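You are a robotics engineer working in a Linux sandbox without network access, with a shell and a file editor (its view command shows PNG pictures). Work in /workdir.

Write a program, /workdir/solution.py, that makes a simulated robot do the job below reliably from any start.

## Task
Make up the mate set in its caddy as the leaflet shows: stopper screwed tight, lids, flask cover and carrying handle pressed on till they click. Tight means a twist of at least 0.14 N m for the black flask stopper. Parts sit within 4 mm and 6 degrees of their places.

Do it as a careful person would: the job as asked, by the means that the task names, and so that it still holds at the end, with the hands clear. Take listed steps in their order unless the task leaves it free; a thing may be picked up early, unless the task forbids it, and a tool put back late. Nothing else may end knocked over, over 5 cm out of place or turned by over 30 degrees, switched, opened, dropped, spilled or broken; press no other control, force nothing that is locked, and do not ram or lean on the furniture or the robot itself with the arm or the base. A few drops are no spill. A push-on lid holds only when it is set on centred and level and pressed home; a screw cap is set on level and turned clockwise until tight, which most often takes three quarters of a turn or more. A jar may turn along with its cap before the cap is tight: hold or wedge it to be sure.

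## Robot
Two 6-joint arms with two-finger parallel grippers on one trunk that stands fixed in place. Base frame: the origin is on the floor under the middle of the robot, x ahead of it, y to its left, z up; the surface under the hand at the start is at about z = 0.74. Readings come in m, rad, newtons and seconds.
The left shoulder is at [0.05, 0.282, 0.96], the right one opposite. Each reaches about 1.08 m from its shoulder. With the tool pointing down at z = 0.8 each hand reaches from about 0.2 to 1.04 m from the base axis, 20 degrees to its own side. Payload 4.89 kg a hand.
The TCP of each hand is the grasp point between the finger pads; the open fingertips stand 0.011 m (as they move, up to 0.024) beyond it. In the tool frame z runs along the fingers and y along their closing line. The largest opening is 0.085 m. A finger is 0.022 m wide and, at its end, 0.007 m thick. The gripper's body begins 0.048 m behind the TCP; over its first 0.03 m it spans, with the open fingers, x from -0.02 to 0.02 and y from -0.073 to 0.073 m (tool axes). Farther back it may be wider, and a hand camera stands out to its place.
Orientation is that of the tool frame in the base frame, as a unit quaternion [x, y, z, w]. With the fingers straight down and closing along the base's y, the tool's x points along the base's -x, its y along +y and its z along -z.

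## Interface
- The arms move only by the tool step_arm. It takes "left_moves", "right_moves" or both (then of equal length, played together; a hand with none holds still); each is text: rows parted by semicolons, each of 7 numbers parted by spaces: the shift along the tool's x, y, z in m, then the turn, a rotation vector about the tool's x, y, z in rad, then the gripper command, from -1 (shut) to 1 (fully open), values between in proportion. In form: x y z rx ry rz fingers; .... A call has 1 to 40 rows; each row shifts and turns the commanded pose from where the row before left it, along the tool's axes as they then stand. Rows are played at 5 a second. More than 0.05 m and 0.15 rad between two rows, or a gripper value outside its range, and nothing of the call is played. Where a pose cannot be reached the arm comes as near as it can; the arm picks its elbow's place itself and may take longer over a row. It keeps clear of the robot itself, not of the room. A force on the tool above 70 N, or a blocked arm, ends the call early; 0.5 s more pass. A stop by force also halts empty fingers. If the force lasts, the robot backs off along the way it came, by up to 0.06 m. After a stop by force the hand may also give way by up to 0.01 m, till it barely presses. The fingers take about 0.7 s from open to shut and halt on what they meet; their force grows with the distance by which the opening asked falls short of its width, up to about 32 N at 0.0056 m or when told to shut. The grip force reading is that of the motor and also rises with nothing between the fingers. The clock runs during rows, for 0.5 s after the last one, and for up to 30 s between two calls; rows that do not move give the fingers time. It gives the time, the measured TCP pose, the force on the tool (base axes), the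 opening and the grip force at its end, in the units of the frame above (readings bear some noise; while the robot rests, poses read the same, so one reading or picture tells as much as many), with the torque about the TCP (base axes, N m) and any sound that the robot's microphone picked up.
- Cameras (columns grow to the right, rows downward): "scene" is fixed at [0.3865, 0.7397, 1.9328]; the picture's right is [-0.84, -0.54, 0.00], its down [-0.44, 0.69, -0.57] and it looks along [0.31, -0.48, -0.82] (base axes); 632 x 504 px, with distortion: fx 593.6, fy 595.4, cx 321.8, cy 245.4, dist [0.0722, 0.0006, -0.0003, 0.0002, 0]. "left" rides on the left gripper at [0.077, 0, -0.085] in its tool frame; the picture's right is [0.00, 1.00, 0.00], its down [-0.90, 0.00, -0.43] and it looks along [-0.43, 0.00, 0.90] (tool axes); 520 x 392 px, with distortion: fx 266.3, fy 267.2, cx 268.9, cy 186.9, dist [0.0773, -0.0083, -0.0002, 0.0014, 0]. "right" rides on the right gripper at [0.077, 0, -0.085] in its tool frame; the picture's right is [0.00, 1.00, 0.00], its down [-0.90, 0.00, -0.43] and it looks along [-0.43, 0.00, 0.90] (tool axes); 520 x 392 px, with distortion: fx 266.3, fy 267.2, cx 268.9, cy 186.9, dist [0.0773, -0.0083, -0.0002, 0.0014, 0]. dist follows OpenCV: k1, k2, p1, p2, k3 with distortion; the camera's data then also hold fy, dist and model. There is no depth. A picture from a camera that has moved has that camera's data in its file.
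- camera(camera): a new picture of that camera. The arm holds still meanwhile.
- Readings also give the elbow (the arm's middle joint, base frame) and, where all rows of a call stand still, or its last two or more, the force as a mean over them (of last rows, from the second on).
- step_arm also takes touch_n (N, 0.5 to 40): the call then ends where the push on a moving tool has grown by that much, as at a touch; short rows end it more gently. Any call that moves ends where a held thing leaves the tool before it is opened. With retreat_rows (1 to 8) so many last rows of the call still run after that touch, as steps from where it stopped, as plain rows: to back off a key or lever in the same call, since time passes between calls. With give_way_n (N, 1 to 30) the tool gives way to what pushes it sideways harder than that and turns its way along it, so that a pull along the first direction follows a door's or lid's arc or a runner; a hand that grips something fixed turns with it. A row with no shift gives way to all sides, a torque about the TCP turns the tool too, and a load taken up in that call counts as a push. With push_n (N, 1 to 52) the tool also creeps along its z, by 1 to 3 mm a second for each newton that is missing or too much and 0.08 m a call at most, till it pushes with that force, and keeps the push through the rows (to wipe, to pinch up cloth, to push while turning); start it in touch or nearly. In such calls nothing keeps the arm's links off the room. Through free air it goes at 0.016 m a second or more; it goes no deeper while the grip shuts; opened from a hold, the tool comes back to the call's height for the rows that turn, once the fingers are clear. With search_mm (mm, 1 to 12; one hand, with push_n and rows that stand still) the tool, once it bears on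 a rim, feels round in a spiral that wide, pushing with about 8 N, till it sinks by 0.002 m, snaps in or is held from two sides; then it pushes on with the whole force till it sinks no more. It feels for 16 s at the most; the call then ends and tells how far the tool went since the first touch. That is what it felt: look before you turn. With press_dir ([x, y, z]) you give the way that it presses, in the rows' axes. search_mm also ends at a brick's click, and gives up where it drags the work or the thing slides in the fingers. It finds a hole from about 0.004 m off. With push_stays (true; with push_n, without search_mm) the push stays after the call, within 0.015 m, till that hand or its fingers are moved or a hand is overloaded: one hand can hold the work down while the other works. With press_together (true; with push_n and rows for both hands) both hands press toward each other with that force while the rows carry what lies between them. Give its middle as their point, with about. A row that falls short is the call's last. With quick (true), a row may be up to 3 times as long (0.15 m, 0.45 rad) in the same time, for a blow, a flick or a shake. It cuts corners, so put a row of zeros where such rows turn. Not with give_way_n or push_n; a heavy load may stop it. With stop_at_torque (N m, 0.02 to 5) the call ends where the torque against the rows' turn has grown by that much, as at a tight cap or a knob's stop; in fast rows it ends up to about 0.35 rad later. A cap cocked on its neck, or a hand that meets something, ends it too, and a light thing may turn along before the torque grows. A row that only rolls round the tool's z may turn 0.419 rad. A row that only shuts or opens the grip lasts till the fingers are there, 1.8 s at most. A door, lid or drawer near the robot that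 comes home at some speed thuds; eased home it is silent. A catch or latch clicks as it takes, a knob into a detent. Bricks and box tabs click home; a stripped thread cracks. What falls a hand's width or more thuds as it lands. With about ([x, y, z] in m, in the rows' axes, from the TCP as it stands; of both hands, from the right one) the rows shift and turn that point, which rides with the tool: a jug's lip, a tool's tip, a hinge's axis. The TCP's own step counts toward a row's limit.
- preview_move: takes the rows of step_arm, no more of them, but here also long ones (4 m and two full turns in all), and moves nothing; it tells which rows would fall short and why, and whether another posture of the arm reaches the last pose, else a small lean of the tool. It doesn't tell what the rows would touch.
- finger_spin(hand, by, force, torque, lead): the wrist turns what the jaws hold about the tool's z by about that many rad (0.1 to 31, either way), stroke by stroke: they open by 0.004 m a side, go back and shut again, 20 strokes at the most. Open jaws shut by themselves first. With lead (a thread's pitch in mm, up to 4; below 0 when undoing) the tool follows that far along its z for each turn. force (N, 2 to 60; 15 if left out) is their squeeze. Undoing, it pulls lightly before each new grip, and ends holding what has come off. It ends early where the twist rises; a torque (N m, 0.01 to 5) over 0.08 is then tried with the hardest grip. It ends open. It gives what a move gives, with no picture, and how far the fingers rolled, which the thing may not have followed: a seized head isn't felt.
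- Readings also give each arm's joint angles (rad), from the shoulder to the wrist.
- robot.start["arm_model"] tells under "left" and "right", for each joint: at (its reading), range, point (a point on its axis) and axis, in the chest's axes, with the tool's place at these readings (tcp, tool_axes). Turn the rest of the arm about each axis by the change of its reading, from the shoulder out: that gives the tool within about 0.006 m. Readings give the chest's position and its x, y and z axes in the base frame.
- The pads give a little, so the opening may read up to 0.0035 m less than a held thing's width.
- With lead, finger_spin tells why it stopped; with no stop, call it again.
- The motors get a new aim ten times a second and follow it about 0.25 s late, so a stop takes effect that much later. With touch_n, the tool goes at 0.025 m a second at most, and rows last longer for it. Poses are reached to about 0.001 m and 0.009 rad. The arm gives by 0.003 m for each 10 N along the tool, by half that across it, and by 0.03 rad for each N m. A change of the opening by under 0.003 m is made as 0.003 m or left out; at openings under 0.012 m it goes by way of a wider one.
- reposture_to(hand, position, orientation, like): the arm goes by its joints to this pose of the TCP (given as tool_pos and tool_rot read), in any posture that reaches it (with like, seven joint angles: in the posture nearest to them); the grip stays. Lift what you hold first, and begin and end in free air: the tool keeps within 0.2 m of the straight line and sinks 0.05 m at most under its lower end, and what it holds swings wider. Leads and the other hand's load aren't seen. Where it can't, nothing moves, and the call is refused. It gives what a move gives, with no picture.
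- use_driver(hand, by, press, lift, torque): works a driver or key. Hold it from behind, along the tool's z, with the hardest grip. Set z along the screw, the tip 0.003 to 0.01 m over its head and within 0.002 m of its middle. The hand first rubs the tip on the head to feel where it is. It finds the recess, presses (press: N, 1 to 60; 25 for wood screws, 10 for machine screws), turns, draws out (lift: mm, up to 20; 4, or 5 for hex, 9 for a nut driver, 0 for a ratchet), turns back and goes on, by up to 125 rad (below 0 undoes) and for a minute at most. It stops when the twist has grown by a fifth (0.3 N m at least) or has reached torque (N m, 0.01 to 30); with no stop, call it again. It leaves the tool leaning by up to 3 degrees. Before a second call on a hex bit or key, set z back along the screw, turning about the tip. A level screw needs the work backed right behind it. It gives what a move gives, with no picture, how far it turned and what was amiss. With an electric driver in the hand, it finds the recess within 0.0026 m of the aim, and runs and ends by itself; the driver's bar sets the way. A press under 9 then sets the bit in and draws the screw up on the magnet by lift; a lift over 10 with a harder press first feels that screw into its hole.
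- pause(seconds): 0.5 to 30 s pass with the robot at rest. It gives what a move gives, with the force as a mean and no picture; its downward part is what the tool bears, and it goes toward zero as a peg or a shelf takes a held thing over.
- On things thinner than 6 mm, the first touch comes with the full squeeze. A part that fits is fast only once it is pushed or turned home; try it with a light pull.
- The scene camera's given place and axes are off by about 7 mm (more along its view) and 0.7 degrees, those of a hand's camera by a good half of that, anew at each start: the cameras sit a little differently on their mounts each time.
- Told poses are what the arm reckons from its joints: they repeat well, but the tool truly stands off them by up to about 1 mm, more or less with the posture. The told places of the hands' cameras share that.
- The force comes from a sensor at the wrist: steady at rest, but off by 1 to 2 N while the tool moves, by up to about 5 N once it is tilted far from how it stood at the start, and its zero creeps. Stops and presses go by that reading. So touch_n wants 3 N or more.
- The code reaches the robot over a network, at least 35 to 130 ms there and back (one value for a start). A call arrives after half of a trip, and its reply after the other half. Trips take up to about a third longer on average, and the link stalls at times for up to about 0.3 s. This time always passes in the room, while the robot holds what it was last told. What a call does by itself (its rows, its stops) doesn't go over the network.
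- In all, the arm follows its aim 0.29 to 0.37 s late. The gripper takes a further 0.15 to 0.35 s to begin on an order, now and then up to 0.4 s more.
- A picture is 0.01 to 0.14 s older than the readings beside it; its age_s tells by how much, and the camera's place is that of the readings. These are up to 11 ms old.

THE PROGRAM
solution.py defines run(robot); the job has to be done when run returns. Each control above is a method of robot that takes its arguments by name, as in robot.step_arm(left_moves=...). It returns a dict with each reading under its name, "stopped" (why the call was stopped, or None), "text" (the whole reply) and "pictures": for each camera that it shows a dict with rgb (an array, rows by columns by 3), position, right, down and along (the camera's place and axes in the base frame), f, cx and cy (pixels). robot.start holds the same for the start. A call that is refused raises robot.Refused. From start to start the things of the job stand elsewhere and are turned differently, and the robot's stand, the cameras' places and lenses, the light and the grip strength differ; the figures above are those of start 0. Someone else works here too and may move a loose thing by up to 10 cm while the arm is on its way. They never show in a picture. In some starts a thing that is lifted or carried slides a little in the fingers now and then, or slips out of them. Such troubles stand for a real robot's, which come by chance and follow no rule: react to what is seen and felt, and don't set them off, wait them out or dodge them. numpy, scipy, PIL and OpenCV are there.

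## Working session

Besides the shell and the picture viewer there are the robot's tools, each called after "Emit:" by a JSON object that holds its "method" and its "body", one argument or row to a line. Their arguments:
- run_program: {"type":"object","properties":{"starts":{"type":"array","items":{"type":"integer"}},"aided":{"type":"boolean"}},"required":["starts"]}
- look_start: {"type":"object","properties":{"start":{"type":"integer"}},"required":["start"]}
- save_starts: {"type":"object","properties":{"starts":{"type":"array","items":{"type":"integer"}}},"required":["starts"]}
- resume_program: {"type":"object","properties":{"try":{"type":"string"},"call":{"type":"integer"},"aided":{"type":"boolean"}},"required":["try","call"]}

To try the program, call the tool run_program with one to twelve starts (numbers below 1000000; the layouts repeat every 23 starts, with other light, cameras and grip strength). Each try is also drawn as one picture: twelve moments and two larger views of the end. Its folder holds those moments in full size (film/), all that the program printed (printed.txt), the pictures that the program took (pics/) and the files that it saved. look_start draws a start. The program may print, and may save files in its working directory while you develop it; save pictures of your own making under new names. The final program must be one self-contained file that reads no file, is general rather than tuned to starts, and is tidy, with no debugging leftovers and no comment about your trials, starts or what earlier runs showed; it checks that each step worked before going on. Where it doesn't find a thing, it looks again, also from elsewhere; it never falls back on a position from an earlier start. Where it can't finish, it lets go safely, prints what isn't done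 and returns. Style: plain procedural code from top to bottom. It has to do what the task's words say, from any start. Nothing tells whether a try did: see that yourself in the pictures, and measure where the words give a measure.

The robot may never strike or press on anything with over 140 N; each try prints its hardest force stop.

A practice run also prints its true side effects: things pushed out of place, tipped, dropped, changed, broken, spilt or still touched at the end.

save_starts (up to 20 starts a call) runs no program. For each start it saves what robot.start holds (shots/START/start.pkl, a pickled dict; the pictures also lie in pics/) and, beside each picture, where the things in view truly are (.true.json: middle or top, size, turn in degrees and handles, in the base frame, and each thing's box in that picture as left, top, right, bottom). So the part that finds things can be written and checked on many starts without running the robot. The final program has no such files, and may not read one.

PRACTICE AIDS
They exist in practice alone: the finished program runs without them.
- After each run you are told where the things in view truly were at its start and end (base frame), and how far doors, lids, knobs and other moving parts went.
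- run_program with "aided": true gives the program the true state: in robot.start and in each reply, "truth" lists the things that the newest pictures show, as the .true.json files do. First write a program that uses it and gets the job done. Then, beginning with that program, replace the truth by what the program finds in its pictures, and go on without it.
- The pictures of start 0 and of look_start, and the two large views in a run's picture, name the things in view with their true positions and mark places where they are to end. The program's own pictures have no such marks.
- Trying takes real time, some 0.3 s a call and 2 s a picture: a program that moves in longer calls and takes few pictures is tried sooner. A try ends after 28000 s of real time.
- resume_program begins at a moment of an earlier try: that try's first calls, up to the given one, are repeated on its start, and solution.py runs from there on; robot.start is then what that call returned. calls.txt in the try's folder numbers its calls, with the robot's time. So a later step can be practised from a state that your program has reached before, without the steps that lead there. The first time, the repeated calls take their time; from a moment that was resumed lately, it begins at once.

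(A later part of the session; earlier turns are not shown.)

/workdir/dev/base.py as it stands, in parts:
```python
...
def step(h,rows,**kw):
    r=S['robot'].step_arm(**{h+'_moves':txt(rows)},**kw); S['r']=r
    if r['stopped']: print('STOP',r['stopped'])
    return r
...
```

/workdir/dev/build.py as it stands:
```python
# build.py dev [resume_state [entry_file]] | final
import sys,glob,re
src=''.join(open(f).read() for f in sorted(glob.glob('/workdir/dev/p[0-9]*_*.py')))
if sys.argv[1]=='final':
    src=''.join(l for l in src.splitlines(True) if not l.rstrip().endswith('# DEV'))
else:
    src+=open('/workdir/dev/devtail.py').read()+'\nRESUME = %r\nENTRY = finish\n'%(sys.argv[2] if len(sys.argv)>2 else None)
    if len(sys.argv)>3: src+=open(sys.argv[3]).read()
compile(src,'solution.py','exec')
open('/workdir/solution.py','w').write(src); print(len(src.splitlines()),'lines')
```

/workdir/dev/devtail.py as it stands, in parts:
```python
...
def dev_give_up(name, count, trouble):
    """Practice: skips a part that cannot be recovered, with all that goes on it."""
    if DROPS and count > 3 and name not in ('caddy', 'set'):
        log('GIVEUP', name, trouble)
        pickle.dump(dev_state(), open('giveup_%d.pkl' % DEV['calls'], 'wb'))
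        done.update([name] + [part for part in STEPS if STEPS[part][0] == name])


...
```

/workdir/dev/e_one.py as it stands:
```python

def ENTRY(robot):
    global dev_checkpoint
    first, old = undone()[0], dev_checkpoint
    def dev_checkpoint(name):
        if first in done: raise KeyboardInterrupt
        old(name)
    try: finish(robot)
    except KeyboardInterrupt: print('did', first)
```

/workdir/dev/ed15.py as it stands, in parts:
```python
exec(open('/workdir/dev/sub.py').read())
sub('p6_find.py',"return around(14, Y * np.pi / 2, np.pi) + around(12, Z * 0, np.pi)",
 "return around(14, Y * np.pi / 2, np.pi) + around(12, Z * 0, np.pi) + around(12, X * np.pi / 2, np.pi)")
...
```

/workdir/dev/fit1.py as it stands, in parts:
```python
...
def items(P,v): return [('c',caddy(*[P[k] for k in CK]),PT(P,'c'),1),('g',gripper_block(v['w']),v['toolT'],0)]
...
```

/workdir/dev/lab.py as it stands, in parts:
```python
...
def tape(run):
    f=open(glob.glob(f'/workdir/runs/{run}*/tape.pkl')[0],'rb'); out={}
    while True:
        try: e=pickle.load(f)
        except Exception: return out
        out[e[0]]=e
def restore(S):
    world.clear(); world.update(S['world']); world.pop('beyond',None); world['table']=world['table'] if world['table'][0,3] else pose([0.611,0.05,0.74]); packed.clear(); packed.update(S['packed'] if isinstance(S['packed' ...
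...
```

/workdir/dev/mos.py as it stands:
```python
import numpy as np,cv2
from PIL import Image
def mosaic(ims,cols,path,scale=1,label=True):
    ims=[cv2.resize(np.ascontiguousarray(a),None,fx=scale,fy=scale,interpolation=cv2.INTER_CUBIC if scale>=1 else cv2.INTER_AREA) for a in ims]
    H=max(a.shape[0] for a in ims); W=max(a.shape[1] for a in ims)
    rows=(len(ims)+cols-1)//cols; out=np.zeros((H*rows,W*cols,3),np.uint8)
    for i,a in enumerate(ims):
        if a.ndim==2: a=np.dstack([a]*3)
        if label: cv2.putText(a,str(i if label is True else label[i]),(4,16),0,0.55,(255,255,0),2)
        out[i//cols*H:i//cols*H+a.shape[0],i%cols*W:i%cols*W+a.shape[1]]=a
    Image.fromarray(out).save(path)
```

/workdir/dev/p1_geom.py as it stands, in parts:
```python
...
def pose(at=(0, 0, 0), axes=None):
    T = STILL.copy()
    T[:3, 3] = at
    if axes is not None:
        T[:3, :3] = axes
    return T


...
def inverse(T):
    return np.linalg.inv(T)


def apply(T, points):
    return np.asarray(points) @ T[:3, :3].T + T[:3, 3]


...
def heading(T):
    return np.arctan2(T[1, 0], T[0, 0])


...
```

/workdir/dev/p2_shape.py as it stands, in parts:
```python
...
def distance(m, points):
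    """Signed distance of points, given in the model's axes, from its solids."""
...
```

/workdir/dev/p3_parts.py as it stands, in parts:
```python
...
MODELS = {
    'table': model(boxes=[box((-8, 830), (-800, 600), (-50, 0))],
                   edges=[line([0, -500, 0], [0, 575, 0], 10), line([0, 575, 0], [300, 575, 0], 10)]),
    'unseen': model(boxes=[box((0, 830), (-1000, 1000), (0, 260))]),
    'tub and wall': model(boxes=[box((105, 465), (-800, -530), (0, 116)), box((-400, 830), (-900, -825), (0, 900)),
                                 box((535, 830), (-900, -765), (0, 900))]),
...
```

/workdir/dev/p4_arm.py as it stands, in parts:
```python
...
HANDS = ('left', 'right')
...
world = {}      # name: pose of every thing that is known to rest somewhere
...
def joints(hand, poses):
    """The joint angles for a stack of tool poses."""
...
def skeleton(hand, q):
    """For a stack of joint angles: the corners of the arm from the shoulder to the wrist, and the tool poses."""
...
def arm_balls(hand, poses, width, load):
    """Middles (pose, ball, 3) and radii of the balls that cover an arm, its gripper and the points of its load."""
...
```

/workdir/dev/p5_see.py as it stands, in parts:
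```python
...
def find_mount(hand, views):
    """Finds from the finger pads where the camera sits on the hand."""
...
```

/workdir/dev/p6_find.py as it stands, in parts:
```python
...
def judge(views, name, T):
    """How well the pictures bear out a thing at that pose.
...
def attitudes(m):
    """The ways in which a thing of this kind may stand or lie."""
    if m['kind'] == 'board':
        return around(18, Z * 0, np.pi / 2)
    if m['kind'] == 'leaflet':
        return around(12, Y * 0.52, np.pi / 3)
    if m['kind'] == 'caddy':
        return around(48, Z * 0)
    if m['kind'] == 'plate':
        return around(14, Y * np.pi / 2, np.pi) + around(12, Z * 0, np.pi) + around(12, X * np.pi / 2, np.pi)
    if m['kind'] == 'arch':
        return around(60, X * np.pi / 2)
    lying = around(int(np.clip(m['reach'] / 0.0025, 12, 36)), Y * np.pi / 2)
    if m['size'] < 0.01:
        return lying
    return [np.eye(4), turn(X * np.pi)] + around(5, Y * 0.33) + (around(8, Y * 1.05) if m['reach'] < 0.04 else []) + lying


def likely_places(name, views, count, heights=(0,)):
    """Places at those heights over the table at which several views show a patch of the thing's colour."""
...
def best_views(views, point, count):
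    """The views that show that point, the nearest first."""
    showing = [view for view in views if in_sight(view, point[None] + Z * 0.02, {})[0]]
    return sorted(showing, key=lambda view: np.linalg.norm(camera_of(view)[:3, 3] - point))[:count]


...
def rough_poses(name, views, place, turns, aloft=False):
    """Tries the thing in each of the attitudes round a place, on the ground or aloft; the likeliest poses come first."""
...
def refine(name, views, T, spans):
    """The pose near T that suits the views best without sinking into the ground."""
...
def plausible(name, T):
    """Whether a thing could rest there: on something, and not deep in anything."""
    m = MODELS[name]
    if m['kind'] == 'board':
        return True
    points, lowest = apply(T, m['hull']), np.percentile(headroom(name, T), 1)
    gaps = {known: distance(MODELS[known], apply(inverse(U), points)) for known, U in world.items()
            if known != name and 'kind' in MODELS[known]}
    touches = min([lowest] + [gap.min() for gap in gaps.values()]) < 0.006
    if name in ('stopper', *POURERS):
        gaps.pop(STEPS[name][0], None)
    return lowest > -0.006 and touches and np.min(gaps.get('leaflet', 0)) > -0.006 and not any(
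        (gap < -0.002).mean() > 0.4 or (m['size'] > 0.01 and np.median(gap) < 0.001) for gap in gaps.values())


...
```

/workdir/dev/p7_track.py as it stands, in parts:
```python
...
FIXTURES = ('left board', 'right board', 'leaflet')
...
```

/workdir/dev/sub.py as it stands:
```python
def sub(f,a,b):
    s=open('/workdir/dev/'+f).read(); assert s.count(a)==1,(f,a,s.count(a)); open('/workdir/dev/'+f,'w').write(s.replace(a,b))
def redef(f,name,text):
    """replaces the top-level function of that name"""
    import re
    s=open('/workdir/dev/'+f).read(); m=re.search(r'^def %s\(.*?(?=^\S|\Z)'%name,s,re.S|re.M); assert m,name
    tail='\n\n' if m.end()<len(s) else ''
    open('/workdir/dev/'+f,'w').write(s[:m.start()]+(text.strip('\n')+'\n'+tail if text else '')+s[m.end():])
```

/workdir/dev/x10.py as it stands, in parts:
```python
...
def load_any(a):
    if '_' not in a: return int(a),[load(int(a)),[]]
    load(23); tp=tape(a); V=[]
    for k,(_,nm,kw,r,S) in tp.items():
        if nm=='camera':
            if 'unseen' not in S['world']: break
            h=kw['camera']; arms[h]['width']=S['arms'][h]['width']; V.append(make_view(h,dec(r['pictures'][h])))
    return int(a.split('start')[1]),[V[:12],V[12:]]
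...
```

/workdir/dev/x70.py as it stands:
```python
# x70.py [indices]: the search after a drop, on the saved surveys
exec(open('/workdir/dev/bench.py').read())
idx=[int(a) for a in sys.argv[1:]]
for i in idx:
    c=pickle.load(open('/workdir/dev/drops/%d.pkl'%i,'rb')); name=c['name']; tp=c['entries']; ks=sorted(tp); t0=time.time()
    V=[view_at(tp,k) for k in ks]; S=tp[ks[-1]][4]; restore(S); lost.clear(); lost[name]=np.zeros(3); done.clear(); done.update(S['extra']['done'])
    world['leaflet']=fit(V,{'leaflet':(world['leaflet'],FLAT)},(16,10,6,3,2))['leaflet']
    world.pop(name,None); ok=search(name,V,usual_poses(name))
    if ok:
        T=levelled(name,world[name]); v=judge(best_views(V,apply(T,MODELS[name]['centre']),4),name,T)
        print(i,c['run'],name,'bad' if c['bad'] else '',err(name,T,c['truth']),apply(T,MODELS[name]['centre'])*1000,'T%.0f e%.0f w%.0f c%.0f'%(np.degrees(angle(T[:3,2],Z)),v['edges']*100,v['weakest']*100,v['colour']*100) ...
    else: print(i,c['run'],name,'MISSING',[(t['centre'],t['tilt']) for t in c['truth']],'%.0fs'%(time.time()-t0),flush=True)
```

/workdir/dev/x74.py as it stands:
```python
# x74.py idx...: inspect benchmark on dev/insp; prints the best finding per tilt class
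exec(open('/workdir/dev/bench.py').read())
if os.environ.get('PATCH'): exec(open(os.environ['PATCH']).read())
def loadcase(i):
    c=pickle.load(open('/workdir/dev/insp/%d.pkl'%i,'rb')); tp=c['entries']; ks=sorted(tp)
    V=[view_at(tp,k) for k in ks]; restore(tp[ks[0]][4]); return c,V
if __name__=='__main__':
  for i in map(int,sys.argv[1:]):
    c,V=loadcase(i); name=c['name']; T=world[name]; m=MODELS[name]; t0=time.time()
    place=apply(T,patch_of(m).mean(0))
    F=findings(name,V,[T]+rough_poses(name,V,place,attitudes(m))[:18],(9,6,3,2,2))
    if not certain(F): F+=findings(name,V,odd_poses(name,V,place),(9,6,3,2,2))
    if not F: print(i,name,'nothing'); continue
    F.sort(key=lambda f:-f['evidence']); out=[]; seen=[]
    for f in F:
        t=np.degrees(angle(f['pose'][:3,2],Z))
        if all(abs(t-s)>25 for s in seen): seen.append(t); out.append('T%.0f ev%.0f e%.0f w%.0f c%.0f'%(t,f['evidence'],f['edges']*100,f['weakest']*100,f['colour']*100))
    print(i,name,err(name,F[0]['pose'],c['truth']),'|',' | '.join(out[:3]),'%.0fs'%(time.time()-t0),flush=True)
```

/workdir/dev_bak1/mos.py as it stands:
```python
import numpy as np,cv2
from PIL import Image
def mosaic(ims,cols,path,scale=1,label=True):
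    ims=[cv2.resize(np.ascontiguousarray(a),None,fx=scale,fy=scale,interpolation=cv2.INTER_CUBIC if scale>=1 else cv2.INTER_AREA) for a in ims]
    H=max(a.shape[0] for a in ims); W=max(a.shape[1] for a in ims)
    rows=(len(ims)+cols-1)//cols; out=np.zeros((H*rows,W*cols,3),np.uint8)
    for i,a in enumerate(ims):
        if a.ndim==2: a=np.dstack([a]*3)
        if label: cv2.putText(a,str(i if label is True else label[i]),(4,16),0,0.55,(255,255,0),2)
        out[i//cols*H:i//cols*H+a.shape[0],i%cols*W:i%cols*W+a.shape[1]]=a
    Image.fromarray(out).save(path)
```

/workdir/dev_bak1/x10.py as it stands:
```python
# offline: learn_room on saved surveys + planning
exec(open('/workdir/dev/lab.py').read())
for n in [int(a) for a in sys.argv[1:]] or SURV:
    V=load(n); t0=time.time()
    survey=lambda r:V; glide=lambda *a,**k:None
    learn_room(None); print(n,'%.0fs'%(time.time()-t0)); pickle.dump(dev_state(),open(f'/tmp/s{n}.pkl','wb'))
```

Emit:
{"method": "resume_program", "body": {
  "try": "025_start30",
  "call": 541,
  "aided": true
}}

```text
start 30: the program ran to its end; ended at 1506 s after 44 calls; force stops 0; side effects: mate gourd on the floor; picture: runs/027_start30/film.png
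truly, at the start (base frame, m): mate caddy middle [0.845, 0.097, 0.768], turned 27.0 degrees; caddy divider middle [0.873, 0.33, 0.784], turned -3.0 degrees; caddy divider middle [0.918, 0.328, 0.784], turned -3.0 degrees; caddy divider middle [0.963, 0.325, 0.784], turned -3.0 degrees; slim blue flask middle [0.875, 0.444, 0.822], turned -179.0 degrees; small wooden mate middle [0.762, 0.316, 0.791], turned 166.0 degrees; steel mate straw middle [0.979, 0.419, 0.826], turned -93.0 degrees; straw brush middle [0.982, 0.479, 0.813], turned -93.0 degrees; green yerba tin middle [1.017, -0.022, 0.769], turned 9.0 degrees; white pourer middle [0.911, -0.16, 0.764], turned -180.0 degrees; red sugar tin middle [1.005, -0.228, 0.789], turned -109.0 degrees; white pourer middle [0.844, -0.236, 0.764], turned 139.0 degrees; black flask stopper middle [0.743, 0.408, 0.766], turned -13.0 degrees; steel flask cover middle [0.882, 0.549, 0.767], turned 134.0 degrees; green tin lid middle [0.727, -0.084, 0.764], turned 33.0 degrees; red tin lid middle [0.711, -0.251, 0.767], turned 135.0 degrees
truly, at the end (base frame, m): mate caddy middle [0.781, 0.062, 0.768], turned 108.0 degrees; caddy divider middle [0.791, -0.006, 0.781], turned -73.0 degrees; caddy divider middle [0.771, 0.059, 0.781], turned -72.0 degrees; caddy divider middle [0.75, 0.124, 0.781], turned -73.0 degrees; slim blue flask middle [0.803, -0.038, 0.819], turned 137.0 degrees; steel mate straw middle [0.979, 0.419, 0.826], turned -93.0 degrees; straw brush middle [0.982, 0.479, 0.814], turned -93.0 degrees; green yerba tin middle [0.781, 0.027, 0.786], turned -163.0 degrees; white pourer middle [0.911, -0.16, 0.764], turned -180.0 degrees; red sugar tin middle [0.761, 0.09, 0.786], turned -12.0 degrees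; white pourer middle [0.844, -0.236, 0.764], turned 139.0 degrees; black flask stopper middle [0.743, 0.408, 0.766], turned -13.0 degrees; steel flask cover middle [0.882, 0.549, 0.767], turned 134.0 degrees; green tin lid middle [0.727, -0.084, 0.764], turned 33.0 degrees; red tin lid middle [0.711, -0.251, 0.767], turned 135.0 degrees; carrying handle middle [0.88, -0.32, 0.858], turned 0.0 degrees
did flask
t 1506 cpu 66 packed 6 troubles 0
```

```bash
cd /workdir/runs; cut -c1-170 027_start30/log.txt | grep -v " pic " | head -50
```

```text
==== flask call 543 t 0
  inspect flask [0. 0. 0.] [0. 0. 0.] n433 e61 w55 c92
     rest flask [1048.5   56.4  767.6] est-true [ 1.5 -0.6  0.6] T90/90
rake flask [-1.  0.  0.] left [[ 661.9 -382.2 -644.8]
 [1062.7   65.7  813.5]]
  near flask [-0.9 -0.1 -0.3] [ 0.5 -0.2  1. ] n125 e64 w53 c93
#555 t1436 step l {'touch_n': 4} F [-2.2 -0.5  0.9] M [ 20. -15.  23.] w0.0 
#556 t1442 step l {'touch_n': 15} F [-0.6  3.1  8.9] M [ 27. -21.  23.] w0.0 the left forearm leant on something, up to 15 N
#557 t1444 step l {} F [-2.1 -0.4  0.7] M [ 19. -17.  21.] w0.0 heard: thud, thud
  inspect flask [0. 0. 0.] [0. 0. 0.] n421 e62 w52 c93
     rest flask [1019.8   49.4  767.6] est-true [ 0.8 -0.6 -0.4] T90/90
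plan flask right pitch 60 lean 35/60 roll -51/-145 open 79/79 room 6.3/12.0 to [801.3 -38.2 748. ]
  near flask [-1.4  0.5  0.9] [ 0.  -0.   0.5] n159 e72 w64 c86
#570 t1479 step r {'touch_n': 6} F [-0.3  0.2  0.6] M [-5. -3.  3.] w79.2 
  near flask [-0.4 -0.5  1.5] [-0.  -0.   0.1] n295 e75 w68 c85
width 56.2 55.2
grip off [-0.2  0.7  1.5  1.7  0.8  2.5]
  load0 flask [-0.1  0.  -0.2] [-0.  0. -0.] n132 e82 w73 c54
     held est-true [-0.8 -0.5  1.2] T90/90
  load0 flask [-0.1  0.  -0.2] [0.  0.1 0. ] n135 e78 w72 c51
     held est-true [-1.1 -0.5  0.6] T0/0
  near caddy [-0.5 -0.2  0. ] [-0. -0. -0.] n87 e68 w66 c75
  load0 flask [-0.1  0.  -0.2] [0.  0.1 0. ] n135 e76 w73 c51
     held est-true [-1.3  0.   0.4] T0/0
     host caddy est-true [-1.2 -0.   0. ] T0/0
#581 t1501 step r {'touch_n': 5} F [-2.5  1.   2.1] M [11. -4.  3.] w56.2 stop 26: touch
touch (0, 0) 0.9 [-0.9 -1.3  0.9 -1.9  5.2 -3.1]
#582 t1502 step r {'push_n': 6} F [-2.9  0.4  4.6] M [ 9. -2.  5.] w56.2 
pressed 6 0.9
  near caddy [-0.  -0.2  0.1] [-0.  -0.   0.1] n185 e63 w60 c83
  near flask [1.1 0.6 0.3] [-0.  0.  0.] n138 e74 w65 c74
  TRUTH slim blue flask [-101.9   -0.5   79. ] T 0 ftz [0.748, 0.89] est-true [-1.   0.1  0.4]
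END t 1506 cpu 66
```

```bash
cd /workdir/dev; cat > x78.py <<'E'
exec(open('/workdir/dev/lab.py').read())
tp=tape('027_start30')
k=max(k for k in tp if k<555 and tp[k][4]); restore(tp[k][4])
for k in (555,556,557):
    r=tp[k][3]; print(k,r['text'][-900:] if k==556 else '')
    T=pose(r['left_tool_pos'],Rotation.from_quat(r['left_tool_rot']).as_matrix()); q=joints('left',T[None]); print(np.round(q,2).tolist(),r['left_joint angles'])
    print(skeleton('left',q)[0][0]*1000)
    mid,rad=arm_balls('left',T[None],0,None)
    print({n:(round(d.min()*1000),int(d.argmin())) for n,U in world.items() for d in [distance(MODELS[n],apply(inverse(U),mid[0]))-rad] if d.min()<0.05})
E
python x78.py
```

```text
555 
[[0.15, 1.49, 0.33, 2.66, 1.28, -0.25]] [0.148, 1.492, 0.0, 0.33, 2.656, 1.281, -0.248]
[[ 40.2 287.5 960. ]
 [459.2 224.9 993.4]
 [479.  357.4 993.4]
 [854.5 301.3 895.8]
 [853.5 294.7 895.8]
 [818.2 171.2 877.2]
 [901.  158.8 970. ]
 [884.4 168.5 986.1]
 [960.6 124.1 912.2]]
{'table': (47, 129), 'leaflet': (37, 55), 'caddy': (44, 30), 'divider 3': (39, 30), 'red tin': (49, 30), 'flask': (2, 99)}
556 t: 1441.5
left_tool_pos: [1.0102, 0.0666, 0.8189]
left_tool_rot: [0.236, 0.875, -0.107, 0.409]
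left_force: [-0.6, 3.1, 8.9]
left_moment: [0.27, -0.21, 0.23]
left_gripper_width: 0.0
left_gripper_force: 19.5
left_joint angles: [0.159, 1.279, 0.0, 0.777, 2.896, 1.299, -0.246]
left_elbow: [0.461, 0.349, 1.0819]
right_tool_pos: [0.5018, -0.4999, 1.0997]
right_tool_rot: [-0.003, 1.0, 0.0, 0.001]
right_force: [0.3, 0.1, -0.1]
right_moment: [-0.04, 0.06, -0.02]
right_gripper_width: 0.085
right_gripper_force: 0.1
right_joint angles: [-0.483, -0.147, 0.0, 1.817, 1.672, 1.569, -0.489]
right_elbow: [0.009, -0.3851, 1.3802]
left joints allow a turn about the tool's z of: [2.793, -3.316]
the left forearm leant on something, up to 15 N
chest position: [-0.0002, 0.0001, 0.96]
chest axes: [[1.0, 0.0, 0.0003], [0.0, 1.0, -0.0001], [-0.0003, 0.0001, 1.0]]
[[0.16, 1.28, 0.78, 2.9, 1.3, -0.25]] [0.159, 1.279, 0.0, 0.777, 2.896, 1.299, -0.246]
[[  38.9  287.7  960. ]
 [ 440.8  223.7 1082.6]
 [ 461.9  356.  1082.6]
 [ 804.4  301.5  899.9]
 [ 803.3  294.8  899.9]
 [ 766.8  171.8  881.3]
 [ 849.2  158.6  974.4]
 [ 832.6  168.1  990.5]
 [ 909.1  124.4  916.6]]
{'caddy': (50, 30), 'divider 3': (35, 30), 'red tin': (38, 30), 'flask': (11, 57)}
557 
[[0.13, 1.09, 1.07, 2.98, 1.27, -0.26]] [0.134, 1.087, 0.0, 1.065, 2.981, 1.276, -0.264]
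[[  42.2  287.2  960. ]
 [ 415.2  237.2 1157.5]
 [ 433.   370.  1157.5]
 [ 757.6  326.5  942. ]
 [ 756.7  319.8  942. ]
 [ 723.   195.9  923.6]
 [ 806.8  184.7 1015.7]
 [ 790.3  194.2 1031.9]
 [ 866.2  150.2  957.5]]
{}
```

View /workdir/runs/027_start30/film.png

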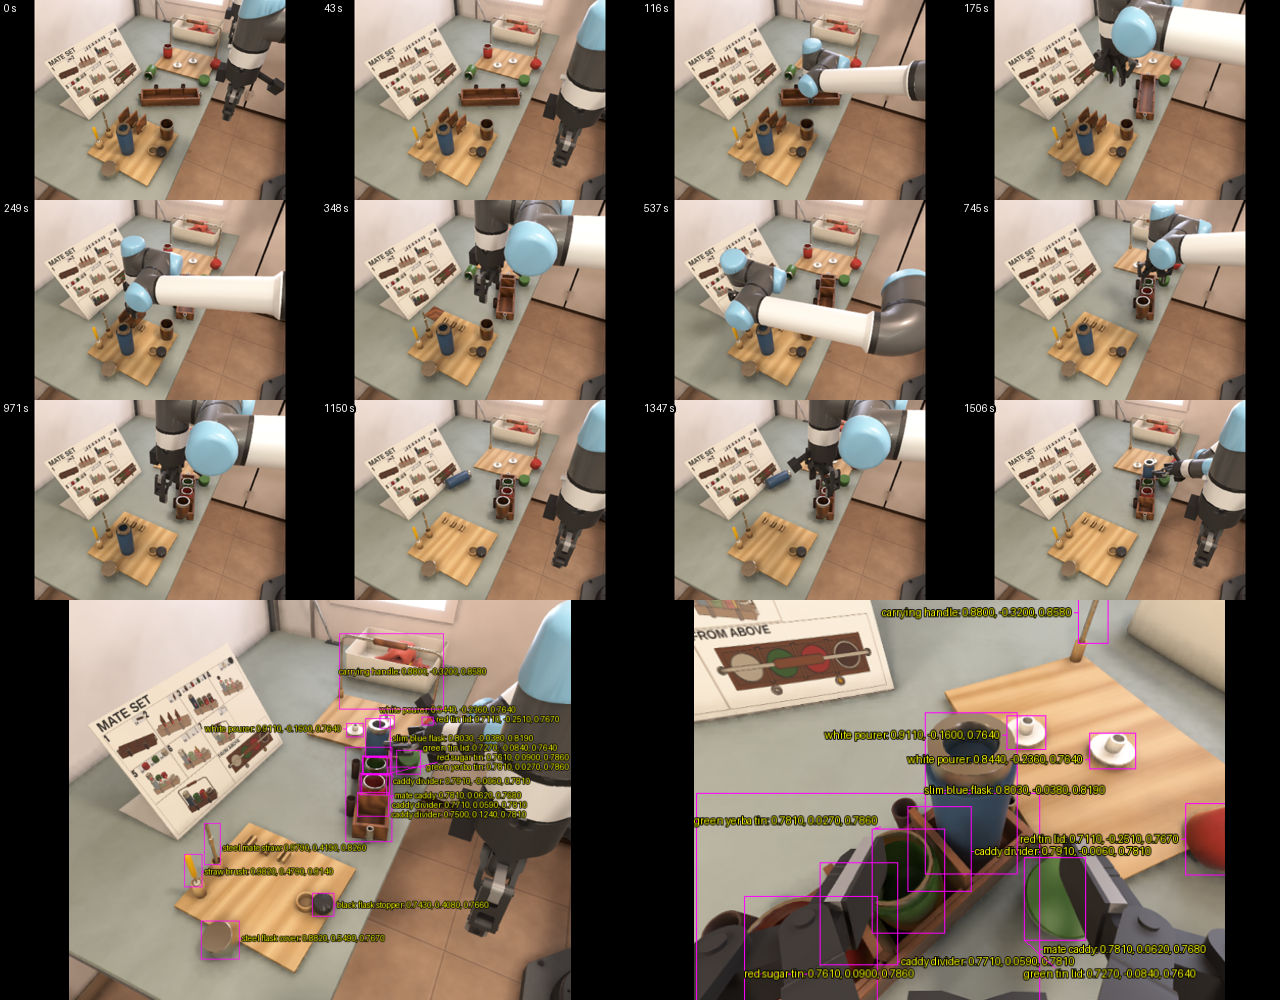

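```bash
cd /workdir/runs; grep -n "mate MISSING\|DROP mate\|DROP flask" 025_start30/log.txt | cut -c1-150 | head; grep -n "thud" 025_start30/log.txt | cut -c1-150; cd ../dev; python - <<'E'
exec(open('/workdir/dev/lab.py').read())
tp=tape('027_start30')
for k,e in tp.items():
    T=e[3].get('truth'); T=T['things'] if isinstance(T,dict) else T
    if T: print(k,[(t['centre'],t['tilt']) for t in T if t['name']=='small wooden mate'],end='; ')
E
```

```text
421:DROP mate row 10
467:mate MISSING [([0.74, 0.202, 0.826], 0)]
522:mate MISSING [([0.74, 0.202, 0.826], 0)]
577:mate MISSING [([0.74, 0.202, 0.826], 0)]
632:mate MISSING [([0.74, 0.202, 0.826], 0)]
653:DROP flask row 9
698:mate MISSING [([0.739, 0.202, 0.826], 0)]
758:mate MISSING [([0.739, 0.202, 0.826], 0)]
930:#606 t1558 step r {} F [ 1.3 -0.2 -0.4] M [ 1. 17. -3.] w29.6 heard: thud
541 [([0.739, 0.202, 0.826], 0)]; 542 [([0.739, 0.202, 0.826], 0)]; 543 [([0.739, 0.202, 0.826], 0)]; 544 [([0.739, 0.202, 0.826], 0)]; 545 [([0.739, 0.202, 0.826], 0)]; 546 [([0.739, 0.202, 0.826], 0)]; 547 [([0.739, 0.202, 0.826], 0)]; 548 [([0.739, 0.202, 0.826], 0)]; 549 [([0.739, 0.202, 0.826], 0)]; 550 [([0.739, 0.202, 0.826], 0)]; 551 [([0.739, 0.202, 0.826], 0)]; 552 [([0.739, 0.202, 0.826], 0)]; 553 [([0.739, 0.202, 0.826], 0)]; 554 [([0.739, 0.202, 0.826], 0)]; 555 [([0.739, 0.202, 0.826], 0)]; 556 [([0.626, 0.264, 0.742], 142)]; 557 [([0.599, 0.335, 0.029], 90)]; 558 [([0.6, 0.331, 0.029], 90)]; 559 [([0.6, 0.331, 0.029], 90)]; 560 [([0.6, 0.331, 0.029], 90)]; 561 [([0.6, 0.331, 0.029], 90)]; 562 [([0.6, 0.331, 0.029], 90)]; 563 [([0.6, 0.331, 0.029], 90)]; 564 [([0.6, 0.331, 0.029], 90)]; 565 [([0.6, 0.331, 0.029], 90)]; 566 [([0.6, 0.331, 0.029], 90)]; 567 [([0.6, 0.331, 0.029], 90)]; 568 [([0.6, 0.331, 0.029], 90)]; 569 [([0.6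, 0.331, 0.029], 90)]; 570 [([0.6, 0.331, 0.029], 90)]; 571 [([0.6, 0.331, 0.029], 90)]; 572 [([0.6, 0.331, 0.029], 90)]; 573 [([0.6, 0.331, 0.029], 90)]; 574 [([0.6, 0.331, 0.029], 90)]; 575 [([0.6, 0.331, 0.029], 90)]; 576 [([0.6, 0.331, 0.029], 90)]; 577 [([0.6, 0.331, 0.029], 90)]; 578 [([0.6, 0.331, 0.029], 90)]; 579 [([0.6, 0.331, 0.029], 90)]; 580 [([0.6, 0.331, 0.029], 90)]; 581 [([0.6, 0.331, 0.029], 90)]; 582 [([0.6, 0.331, 0.029], 90)]; 583 [([0.6, 0.331, 0.029], 90)]; 584 [([0.6, 0.331, 0.029], 90)]; 585 [([0.6, 0.331, 0.029], 90)]; 
```

```bash
cd /workdir/dev; export OMP_NUM_THREADS=1 OPENBLAS_NUM_THREADS=1
timeout 560 python x70.py 4 20 24 27 37 43 48 64 66 75 76 77 79 96 99 > /tmp/a.txt & timeout 560 python x70.py 100 101 102 123 129 130 131 134 136 138 146 149 157 158 159 > /tmp/b.txt; wait; cat /tmp/a.txt /tmp/b.txt | cut -c1-150
```

```text
4 025_start23 handle bad no truth [ 742.  -322.3  752.2] T88 e57 w53 c78 7s
20 025_start27 handle bad no truth [ 831.  -270.5  858.3] T0 e44 w38 c72 1s
24 025_start30 mate bad   0.7 mm T1/0 [739.5 202.4 826.3] T1 e79 w76 c79 42s
27 025_start54 divider 2 bad   0.4 mm T90/90 [838.2  38.1 774.3] T90 e77 w70 c93 24s
37 025_start54 handle bad no truth [ 707.8 -317.7  750.4] T89 e71 w68 c82 3s
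43 025_start55 stopper bad   4.6 mm T48/62 [1099.7  239.8  759.3] T48 e74 w67 c97 1s
48 025_start55 handle bad no truth [ 831.4 -472.6  857.6] T0 e57 w32 c72 1s
64 025_start75 cover bad 967.9 mm T137/90 [1104.6 -195.2  787.4] T137 e46 w24 c74 32s
66 025_start75 handle bad no truth [ 830.9 -469.4  858.3] T0 e72 w61 c72 1s
75 026_start13 green lid MISSING [([0.597, -0.055, 0.018], 180)] 28s
76 026_start13 cover bad   1.9 mm T90/90 [948.9 449.9 777.1] T90 e42 w33 c79 42s
77 026_start13 straw bad   2.1 mm T94/96 [901.2 276.7 749.2] T94 e60 w56 c75 10s
79 026_start13 handle bad no truth [ 832.9 -267.6  858.2] T0 e55 w52 c74 1s
96 026_start49 cover bad 1140.2 mm T58/0 [1058.5 -223.8  794.6] T58 e49 w43 c73 39s
99 026_start49 handle bad no truth [ 800.2 -258.5  776.8] T79 e83 w81 c82 31s
100 026_start51 handle bad no truth [ 824.3 -235.9  797.1] T114 e71 w69 c77 25s
101 026_start51 divider 1 bad   3.4 mm T22/22 [864.4 373.6 784.4] T22 e69 w63 c96 16s
102 026_start51 divider 2 bad   1.5 mm T22/24 [899.8 360.2 782.3] T22 e65 w60 c96 16s
123 026_start71 cover bad   2.1 mm T0/180 [783.2 618.9 760. ] T0 e54 w48 c67 2s
129 026_start79 mate bad 1067.0 mm T92/0 [ 706.7 -138.1  784. ] T92 e46 w43 c81 49s
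130 026_start79 stopper bad 1216.2 mm T78/180 [1147.8  503.4  759.4] T78 e43 w43 c56 20s
131 026_start79 pourer 1 bad   1.8 mm T136/135 [1016.3 -327.8  756.5] T136 e70 w63 c71 12s
134 026_start79 cover bad   0.8 mm T0/180 [946.   97.8 760. ] T0 e66 w59 c64 2s
136 026_start79 handle bad no truth [ 831.7 -475.3  857.9] T0 e51 w31 c69 1s
138 026_start80 divider 1 bad   1.1 mm T134/46 [851.6 280.3 786.2] T134 e72 w67 c97 10s
146 026_start80 straw bad   1.2 mm T111/112 [1006.9  375.   770.4] T111 e82 w67 c79 67s
149 026_start80 handle bad no truth [ 822.1 -366.3  859. ] T0 e36 w30 c62 84s
157 026_start84 pourer 2 bad   1.5 mm T180/180 [ 872.3 -216.5  753.1] T180 e74 w73 c62 2s
158 026_start84 green lid MISSING [([1.236, 0.75, 0.018], 180)] 23s
159 026_start84 cover bad   1.6 mm T4/180 [676.2 290.  771.6] T4 e62 w55 c70 4s
```

```bash
cd /workdir/dev; export OMP_NUM_THREADS=1 OPENBLAS_NUM_THREADS=1; cat x10.py | head -40; cat allplan.sh; (timeout 560 python x10.py A > /tmp/a.txt 2>&1 & timeout 560 python x10.py B > /tmp/b.txt 2>&1; wait); cut -c1-200 /tmp/a.txt /tmp/b.txt | head -60
```

```text
# offline: learn_room on saved surveys (numbers = run 008, names = tapes); prints what differs from the truth
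exec(open('/workdir/dev/lab.py').read())
def load_any(a):
    if '_' not in a: return int(a),[load(int(a)),[]]
    load(23); tp=tape(a); V=[]
    for k,(_,nm,kw,r,S) in tp.items():
        if nm=='camera':
            if 'unseen' not in S['world']: break
            h=kw['camera']; arms[h]['width']=S['arms'][h]['width']; V.append(make_view(h,dec(r['pictures'][h])))
    return int(a.split('start')[1]),[V[:12],V[12:]]
def faults(n):
    out=[]
    for name in FIXTURES+LOOSE:
        if name not in world: out.append(name+' MISSING'); continue
        T=world[name]; c=apply(T,MODELS[name]['centre']); tr=[x for x in truth(n) if SHORT.get(x['name'])==name.rstrip(' 123')]
        pass
        if not tr or name=='caddy': continue
        x=min(tr,key=lambda x:np.linalg.norm(x['centre']-c)); d=(c-x['centre'])*1000; t=np.degrees(angle(T[:3,2],Z))
        if np.linalg.norm(d)>4 or abs(t-x['tilt'])>10: out.append('%s %s T%.0f/%d'%(name,d.round(),t,x['tilt']))
    return out
ALL=[str(n) for n in SURV]+['011_start%d'%n for n in (13,16,18)]+['016_start%d'%n for n in (49,51,54,55,60,63)]+['018_start%d'%n for n in (70,71,75,79,80,84,88,89)]
if __name__=='__main__' and 'NOMAIN' not in globals():
  for a in sys.argv[1:] if sys.argv[1] not in 'AB' else ALL['AB'.index(sys.argv[1])::2]:
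    n,V=load_any(a); t0=time.time()
    survey=lambda r,k:V[k]; glide=lambda *a,**k:None; dev_report=lambda v:None
    learn_room(None); print(a,'(%d) %.0fs'%(n%23,time.time()-t0),'table',world['table'][:2,3]*1000,'boards',(world['left board']+world['right board'])[:2,3]*500,'; '.join(faults(n)),flush=True); pickle.dump(dev_state(),open(f'/tmp/s{n}.pkl','wb'))
export OMP_NUM_THREADS=1 OPENBLAS_NUM_THREADS=1; cd /workdir/dev
(python x11.py 23 70 71 49 27 51 75 30 54 55 79 > /tmp/o1 2>&1 & python x11.py 80 35 13 60 84 16 63 18 88 89 44 45 > /tmp/o2 2>&1; wait); cat /tmp/o1 /tmp/o2
23 (0) 34s table [611.4  43.2] boards [825.   42.8] 
25 (2) 39s table [609.9  90.9] boards [808.5  90.5] 
29 (6) 23s table [610.9 -56.8] boards [824.7 -53.6] 
33 (10) 33s table [611.1 -56. ] boards [826.7 -58. ] stopper [-3. -3. -5.] T180/90
35 (12) 30s table [611.3  95.7] boards [836.6  94.5] stopper [-0.  2.  1.] T164/62
44 (21) 31s table [611.6  44.3] boards [825.5  42.8] stopper [-6.  1. -1.] T32/90
011_start13 (13) 33s table [610.6 142.1] boards [823.5 143.5] 
011_start18 (18) 94s table [ 610.2 -274.8] boards [ 837. -269.] divider 1 [  4.  -1. -11.] T0/0; divider 2 [  3.   0. -10.] T90/0; divider 3 [-13.   4. -31.] T76/0; straw [  60. -554.  -71.] T87/0; br
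016_start51 (5) 30s table [611.4 144. ] boards [825.2 142.1] 
016_start55 (9) 20s table [609.5 -55.8] boards [819.4 -56. ] 
016_start63 (17) 42s table [610.3  -5.1] boards [824.7  -8.3] 
018_start71 (2) 33s table [611.   94.3] boards [808.7  92.3] 
018_start79 (10) 44s table [610.9 -55.6] boards [826.5 -57.9] stopper [-4. -1.  2.] T170/90
018_start84 (15) 20s table [611.  -56.9] boards [815.6 -54.9] 
018_start89 (20) 23s table [610.3  94.4] boards [824.1  92.5] 
24 (1) 36s table [609.7 -57.3] boards [823.6 -58.5] 
27 (4) 24s table [611.7 140.9] boards [824.2 140.7] 
30 (7) 21s table [660.8  93. ] boards [873.5  92.5] 
34 (11) 27s table [610.7  44. ] boards [826.   45.6] 
43 (20) 33s table [610.7  92.4] boards [824.6  92.1] 
45 (22) 25s table [610.7 143.3] boards [825.8 141.1] 
011_start16 (16) 29s table [611.4 -58.2] boards [825.4 -58.2] 
016_start49 (3) 21s table [611.2 -57.4] boards [818.2 -60.5] 
016_start54 (8) 16s table [611.3 -57.3] boards [824.8 -52.5] 
016_start60 (14) 23s table [611.3  95.5] boards [819.7  95.3] stopper [-5.  2. -2.] T31/90
018_start70 (1) 32s table [610.9 -54.1] boards [824.8 -56.5] 
018_start75 (6) 28s table [611.8 -57.4] boards [825.4 -53.5] 
018_start80 (11) 47s table [611.1  42.6] boards [827.1  45.1] green tin [ 4.  1. -2.] T89/90
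018_start88 (19) 19s table [612.2 -57. ] boards [826.6 -61.8] 
```

```bash
cd /workdir/dev; export OMP_NUM_THREADS=1 OPENBLAS_NUM_THREADS=1; grep 011_start18 /tmp/b.txt /tmp/a.txt; ls -d ../runs/*start18 ../runs/*start41 2>/dev/null; cat > x79.py <<'E'
NOMAIN=1
exec(open('/workdir/dev/x10.py').read())
n,V=load_any(sys.argv[1]); V=V[0]; print(len(V))
world['table']=pose([0.6,0,0.74])
for hand in HANDS: find_mount(hand,[v for v in V if v['hand']==hand][1:4])
for name in FIXTURES[:2]:
    m=MODELS[name]
    for place in likely_places(name,V,5):
        near=best_views(V,place,4); print(name,'place',place*1000,len(near))
        for T in rough_poses(name,near,place,attitudes(m))[:4]:
            T=refine(name,near,T,(9,6,3,2)); v=judge(near,name,T); print('    ',T[:3,3]*1000,'y%.0f'%np.degrees(heading(T)),'ev %.0f n%d e%.0f w%.0f c%.0f'%(v['evidence']/len(near),v['count'],v['edges']*100,v['weakest']*100,v['colour']*100))
E
python x79.py 011_start18
```

```text
/tmp/a.txt:011_start18 (18) 94s table [ 610.2 -274.8] boards [ 837. -269.] divider 1 [  4.  -1. -11.] T0/0; divider 2 [  3.   0. -10.] T90/0; divider 3 [-13.   4. -31.] T76/0; straw [  60. -554.  -71.] T87/0; brush MISSING; flask MISSING; stopper [276. 230.  -5.] T81/0; cover MISSING
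../runs/007_start18
../runs/011_start18
../runs/024_start18
12
left board place [ 807.3 -260.1  765. ] 4
     [ 849.1 -265.5  751. ] y0 ev 64 n858 e41 w36 c81
     [ 849.1 -265.5  751. ] y0 ev 65 n855 e42 w37 c81
     [ 849.1 -265.6  751. ] y0 ev 65 n854 e41 w37 c81
     [ 844.5 -272.8  751. ] y5 ev 39 n846 e30 w27 c81
left board place [833.4 384.2 765. ] 4
     [816.1 363.5 750.8] y-3 ev 64 n954 e58 w58 c56
     [816.1 363.5 750.8] y-3 ev 65 n954 e58 w58 c56
     [815.9 363.5 750.8] y-4 ev 64 n965 e58 w57 c56
     [818.6 370.3 751. ] y1 ev -8 n957 e29 w24 c54
left board place [ 949.4 -262.6  765. ] 4
     [ 872.3 -264.4  751. ] y0 ev 20 n907 e28 w14 c72
     [ 873.3 -267.7  750.9] y3 ev 11 n894 e24 w14 c71
     [ 868.9 -268.9  750.9] y-2 ev 10 n906 e24 w14 c72
     [ 895.8 -290.   751. ] y18 ev -15 n938 e21 w17 c61
left board place [692.4 354.4 765. ] 4
     [733.9 368.3 750.8] y-3 ev -30 n1026 e29 w20 c41
     [738.6 368.  750.8] y-3 ev -22 n1021 e29 w20 c46
     [723.4 361.3 750.9] y3 ev -49 n1020 e23 w22 c39
     [734.4 368.5 750.8] y-3 ev -27 n1015 e29 w20 c43
left board place [ 716.4 -362.3  765. ] 4
     [ 754.4 -326.7  751. ] y-1 ev -18 n955 e27 w24 c50
     [ 755.2 -330.3  751. ] y-3 ev -24 n961 e25 w22 c50
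     [ 756.7 -318.   751. ] y5 ev -31 n962 e21 w18 c52
     [ 720.  -326.1  750.9] y10 ev -41 n907 e19 w18 c46
right board place [ 807.3 -260.1  765. ] 4
     [ 828.6 -270.3  751.2] y0 ev 105 n745 e68 w59 c80
     [ 828.6 -270.3  751.2] y0 ev 105 n745 e68 w59 c80
     [ 828.6 -270.3  751.2] y0 ev 105 n747 e68 w59 c80
     [ 822.3 -291.   751. ] y9 ev 18 n741 e25 w22 c75
right board place [833.4 384.2 765. ] 4
     [775.9 364.8 751. ] y-0 ev -4 n790 e33 w27 c50
     [795.8 369.3 751. ] y-3 ev 2 n800 e34 w32 c52
     [778.2 360.9 751. ] y1 ev -9 n799 e31 w26 c49
     [790.1 378.8 751. ] y-11 ev -21 n757 e24 w22 c49
right board place [ 956.2 -261.1  765. ] 4
     [ 893.3 -269.3  750.7] y0 ev 39 n738 e42 w18 c67
     [ 893.1 -269.3  750.8] y0 ev 40 n741 e42 w18 c68
     [ 894.6 -269.3  750.7] y0 ev 36 n741 e42 w18 c65
     [ 898.1 -298.9  751. ] y-15 ev -21 n787 e17 w14 c59
right board place [686.3 354.2 765. ] 4
     [753.1 362.2 750.8] y-3 ev -23 n941 e29 w26 c45
     [752.9 362.2 750.8] y-3 ev -23 n941 e29 w25 c45
     [740.8 358.7 751. ] y3 ev -38 n900 e24 w23 c42
     [749.7 367.9 751. ] y-8 ev -38 n893 e22 w21 c44
right board place [ 709.  -366.9  765. ] 4
     [ 772.2 -335.1  751. ] y-2 ev -20 n811 e25 w22 c50
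     [ 774.5 -327.1  751. ] y0 ev -14 n815 e26 w23 c53
     [ 745.6 -330.2  751. ] y3 ev -32 n809 e20 w18 c48
     [ 760.  -306.3  751. ] y15 ev -28 n826 e17 w15 c56
```

```bash
cd /workdir/dev; export OMP_NUM_THREADS=1 OPENBLAS_NUM_THREADS=1; python - <<'E'
exec(open('/workdir/dev/sub.py').read())
sub('p6_find.py',"""    if m['kind'] == 'board':
        return True
""","""    if m['kind'] == 'board':
        return (T[1, 3] > 0.05) == (name == 'left board')
""")
sub('p6_find.py','''"""Whether a thing could rest there: on something, and not deep in anything."""''','''"""Whether a thing could rest there: a board on its own side, all else on something and not deep in anything."""''')
E
python x10.py 011_start18 & python x10.py 024_start18; wait; cp surveys/* /tmp/; timeout 500 sh allplan.sh | cut -c1-150
```

```text
011_start18 (18) 23s table [611.6  45. ] boards [822.5  46.8] 
024_start18 (18) 30s table [611.6  45.1] boards [822.5  46.8] 
23 21s 8 [741.3  30. ] y99 room 9s r[pourer 1]65/w18/r2>T0; green tin r35/w55/r1; screw l z841 az-21 n15
70 14s 8 [740.9 -40. ] y-107 room 4s ; red tin r35/w55/r1; screw r z841 az13 n15
71 48s 8 [711.  70.] y-90 room 29s l[handle]90/w20/r4>T90; green tin r115/w55/r7>T90 l45/w55/r4; flask l60/w55/r3; screw l z841 az-45 n15; handle l90/
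49 17s 8 [741.1 -50. ] y73 room 5s ; screw r z841 az28 n15; pourer 2 r45/w18/r3>T0 r5/w18/r5
27 10s 8 [681.7 120. ] y90 room 2s ; screw r z841 az45 n15; pourer 2 r15/w18/r2
51 52s 8 [681.4 120. ] y90 room 26s l[handle]90/w8/r4>T90; green tin l30/w55/r1; screw r z841 az45 n15; pourer 1 r20/w18/r4; handle r90/w8/r5>T90 l90/
75 31s 8 [741.7 -40. ] y73 room 11s ; green tin r35/w55/r8; stopper l115/w40/r4>T90 l25/w40/r4; screw r z841 az43 n15
30 22s 8 [770.7  60. ] y107 room 6s ; green tin l50/w55/r1; screw l z841 az-28 n15
54 15s 8 [741.3 -40. ] y-107 room 4s ; screw r z841 az13 n15
55 25s 8 [739.5 -50. ] y73 room 7s ; screw r z841 az28 n15; pourer 1 r30/w18/r3>T0 r0/w18/r6
79 45s 8 [741. -40.] y-107 room 21s ; red tin r65/w55/r3>T0 r0/w55/r5; flask l25/w55/r9; stopper l100/w40/r1>T90 l50/w40/r7>T0 l0/w40/r9; screw l z841
80 37s 8 [741.1  50. ] y-81 room 20s r[pourer 1]5/w18/r5>T0; green tin r135/w55/r2>T90 l35/w55/r8; screw l z841 az-36 n15; pourer 2 r65/w18/r2>T0 r0/w
35 42s 8 [711.3  80. ] y99 room 14s ; stopper l100/w40/r2>T90 l65/w40/r1>T0 l0/w40/r8; screw l z848 az-21 n15
13 14s 8 [680.6 120. ] y90 room 3s ; screw r z841 az45 n15
60 15s 8 [721.2  90. ] y-73 room 3s ; green tin l20/w55/r2; red tin r40/w55/r6; screw l z841 az-28 n15
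84 14s 8 [710.9 -40. ] y73 room 3s ; green tin r35/w55/r1; screw r z841 az43 n15
16 14s 8 [721.4 -70. ] y73 room 3s ; divider 1 l0/w6/r12; divider 2 l0/w6/r12; red tin r35/w55/r1; screw r z841 az43 n15
63 13s 8 [740.3 -20. ] y-99 room 4s ; red tin r30/w55/r1; screw l z848 az-9 n15; pourer 1 r30/w18/r3>T0 r0/w18/r6
18 8s 8 [741.5  30. ] y90 room 2s ; divider 1 l0/w6/r12; red tin r30/w55/r6; screw r z848 az-0 n15; pourer 1 r20/w18/r4
88 17s 8 [732.1 -50. ] y-107 room 4s ; screw l z841 az-62 n15; pourer 1 r40/w18/r3>T0 r5/w18/r5; pourer 2 r50/w18/r3>T0 r5/w18/r5
89 26s 8 [730.2  80. ] y-73 room 10s ; red tin r55/w55/r4>T0 l0/w55/r5; flask l110/w55/r10>T90 l45/w55/r6; screw l z841 az-28 n15
44 14s 8 [741.6  50. ] y99 room 4s ; red tin r45/w55/r5; flask l25/w55/r7; screw l z841 az-21 n15
45 20s 8 [680.7 120. ] y90 room 6s ; red tin r20/w55/r2; stopper l50/w40/r6>T0 l0/w40/r8; screw r z841 az45 n15; pourer 1 l45/w18/r3>T0 l0/w18/r6
```

```bash
cd /workdir/dev; sed -i 's/if DROPS and count > 3 and/if DROPS and count > 4 and/' devtail.py; python build.py dev; echo "DROPS = {'*': 0.6, 'caddy': .3}" >> ../solution.py; cp p*.py /workdir/backup/
```

```text
2351 lines
```

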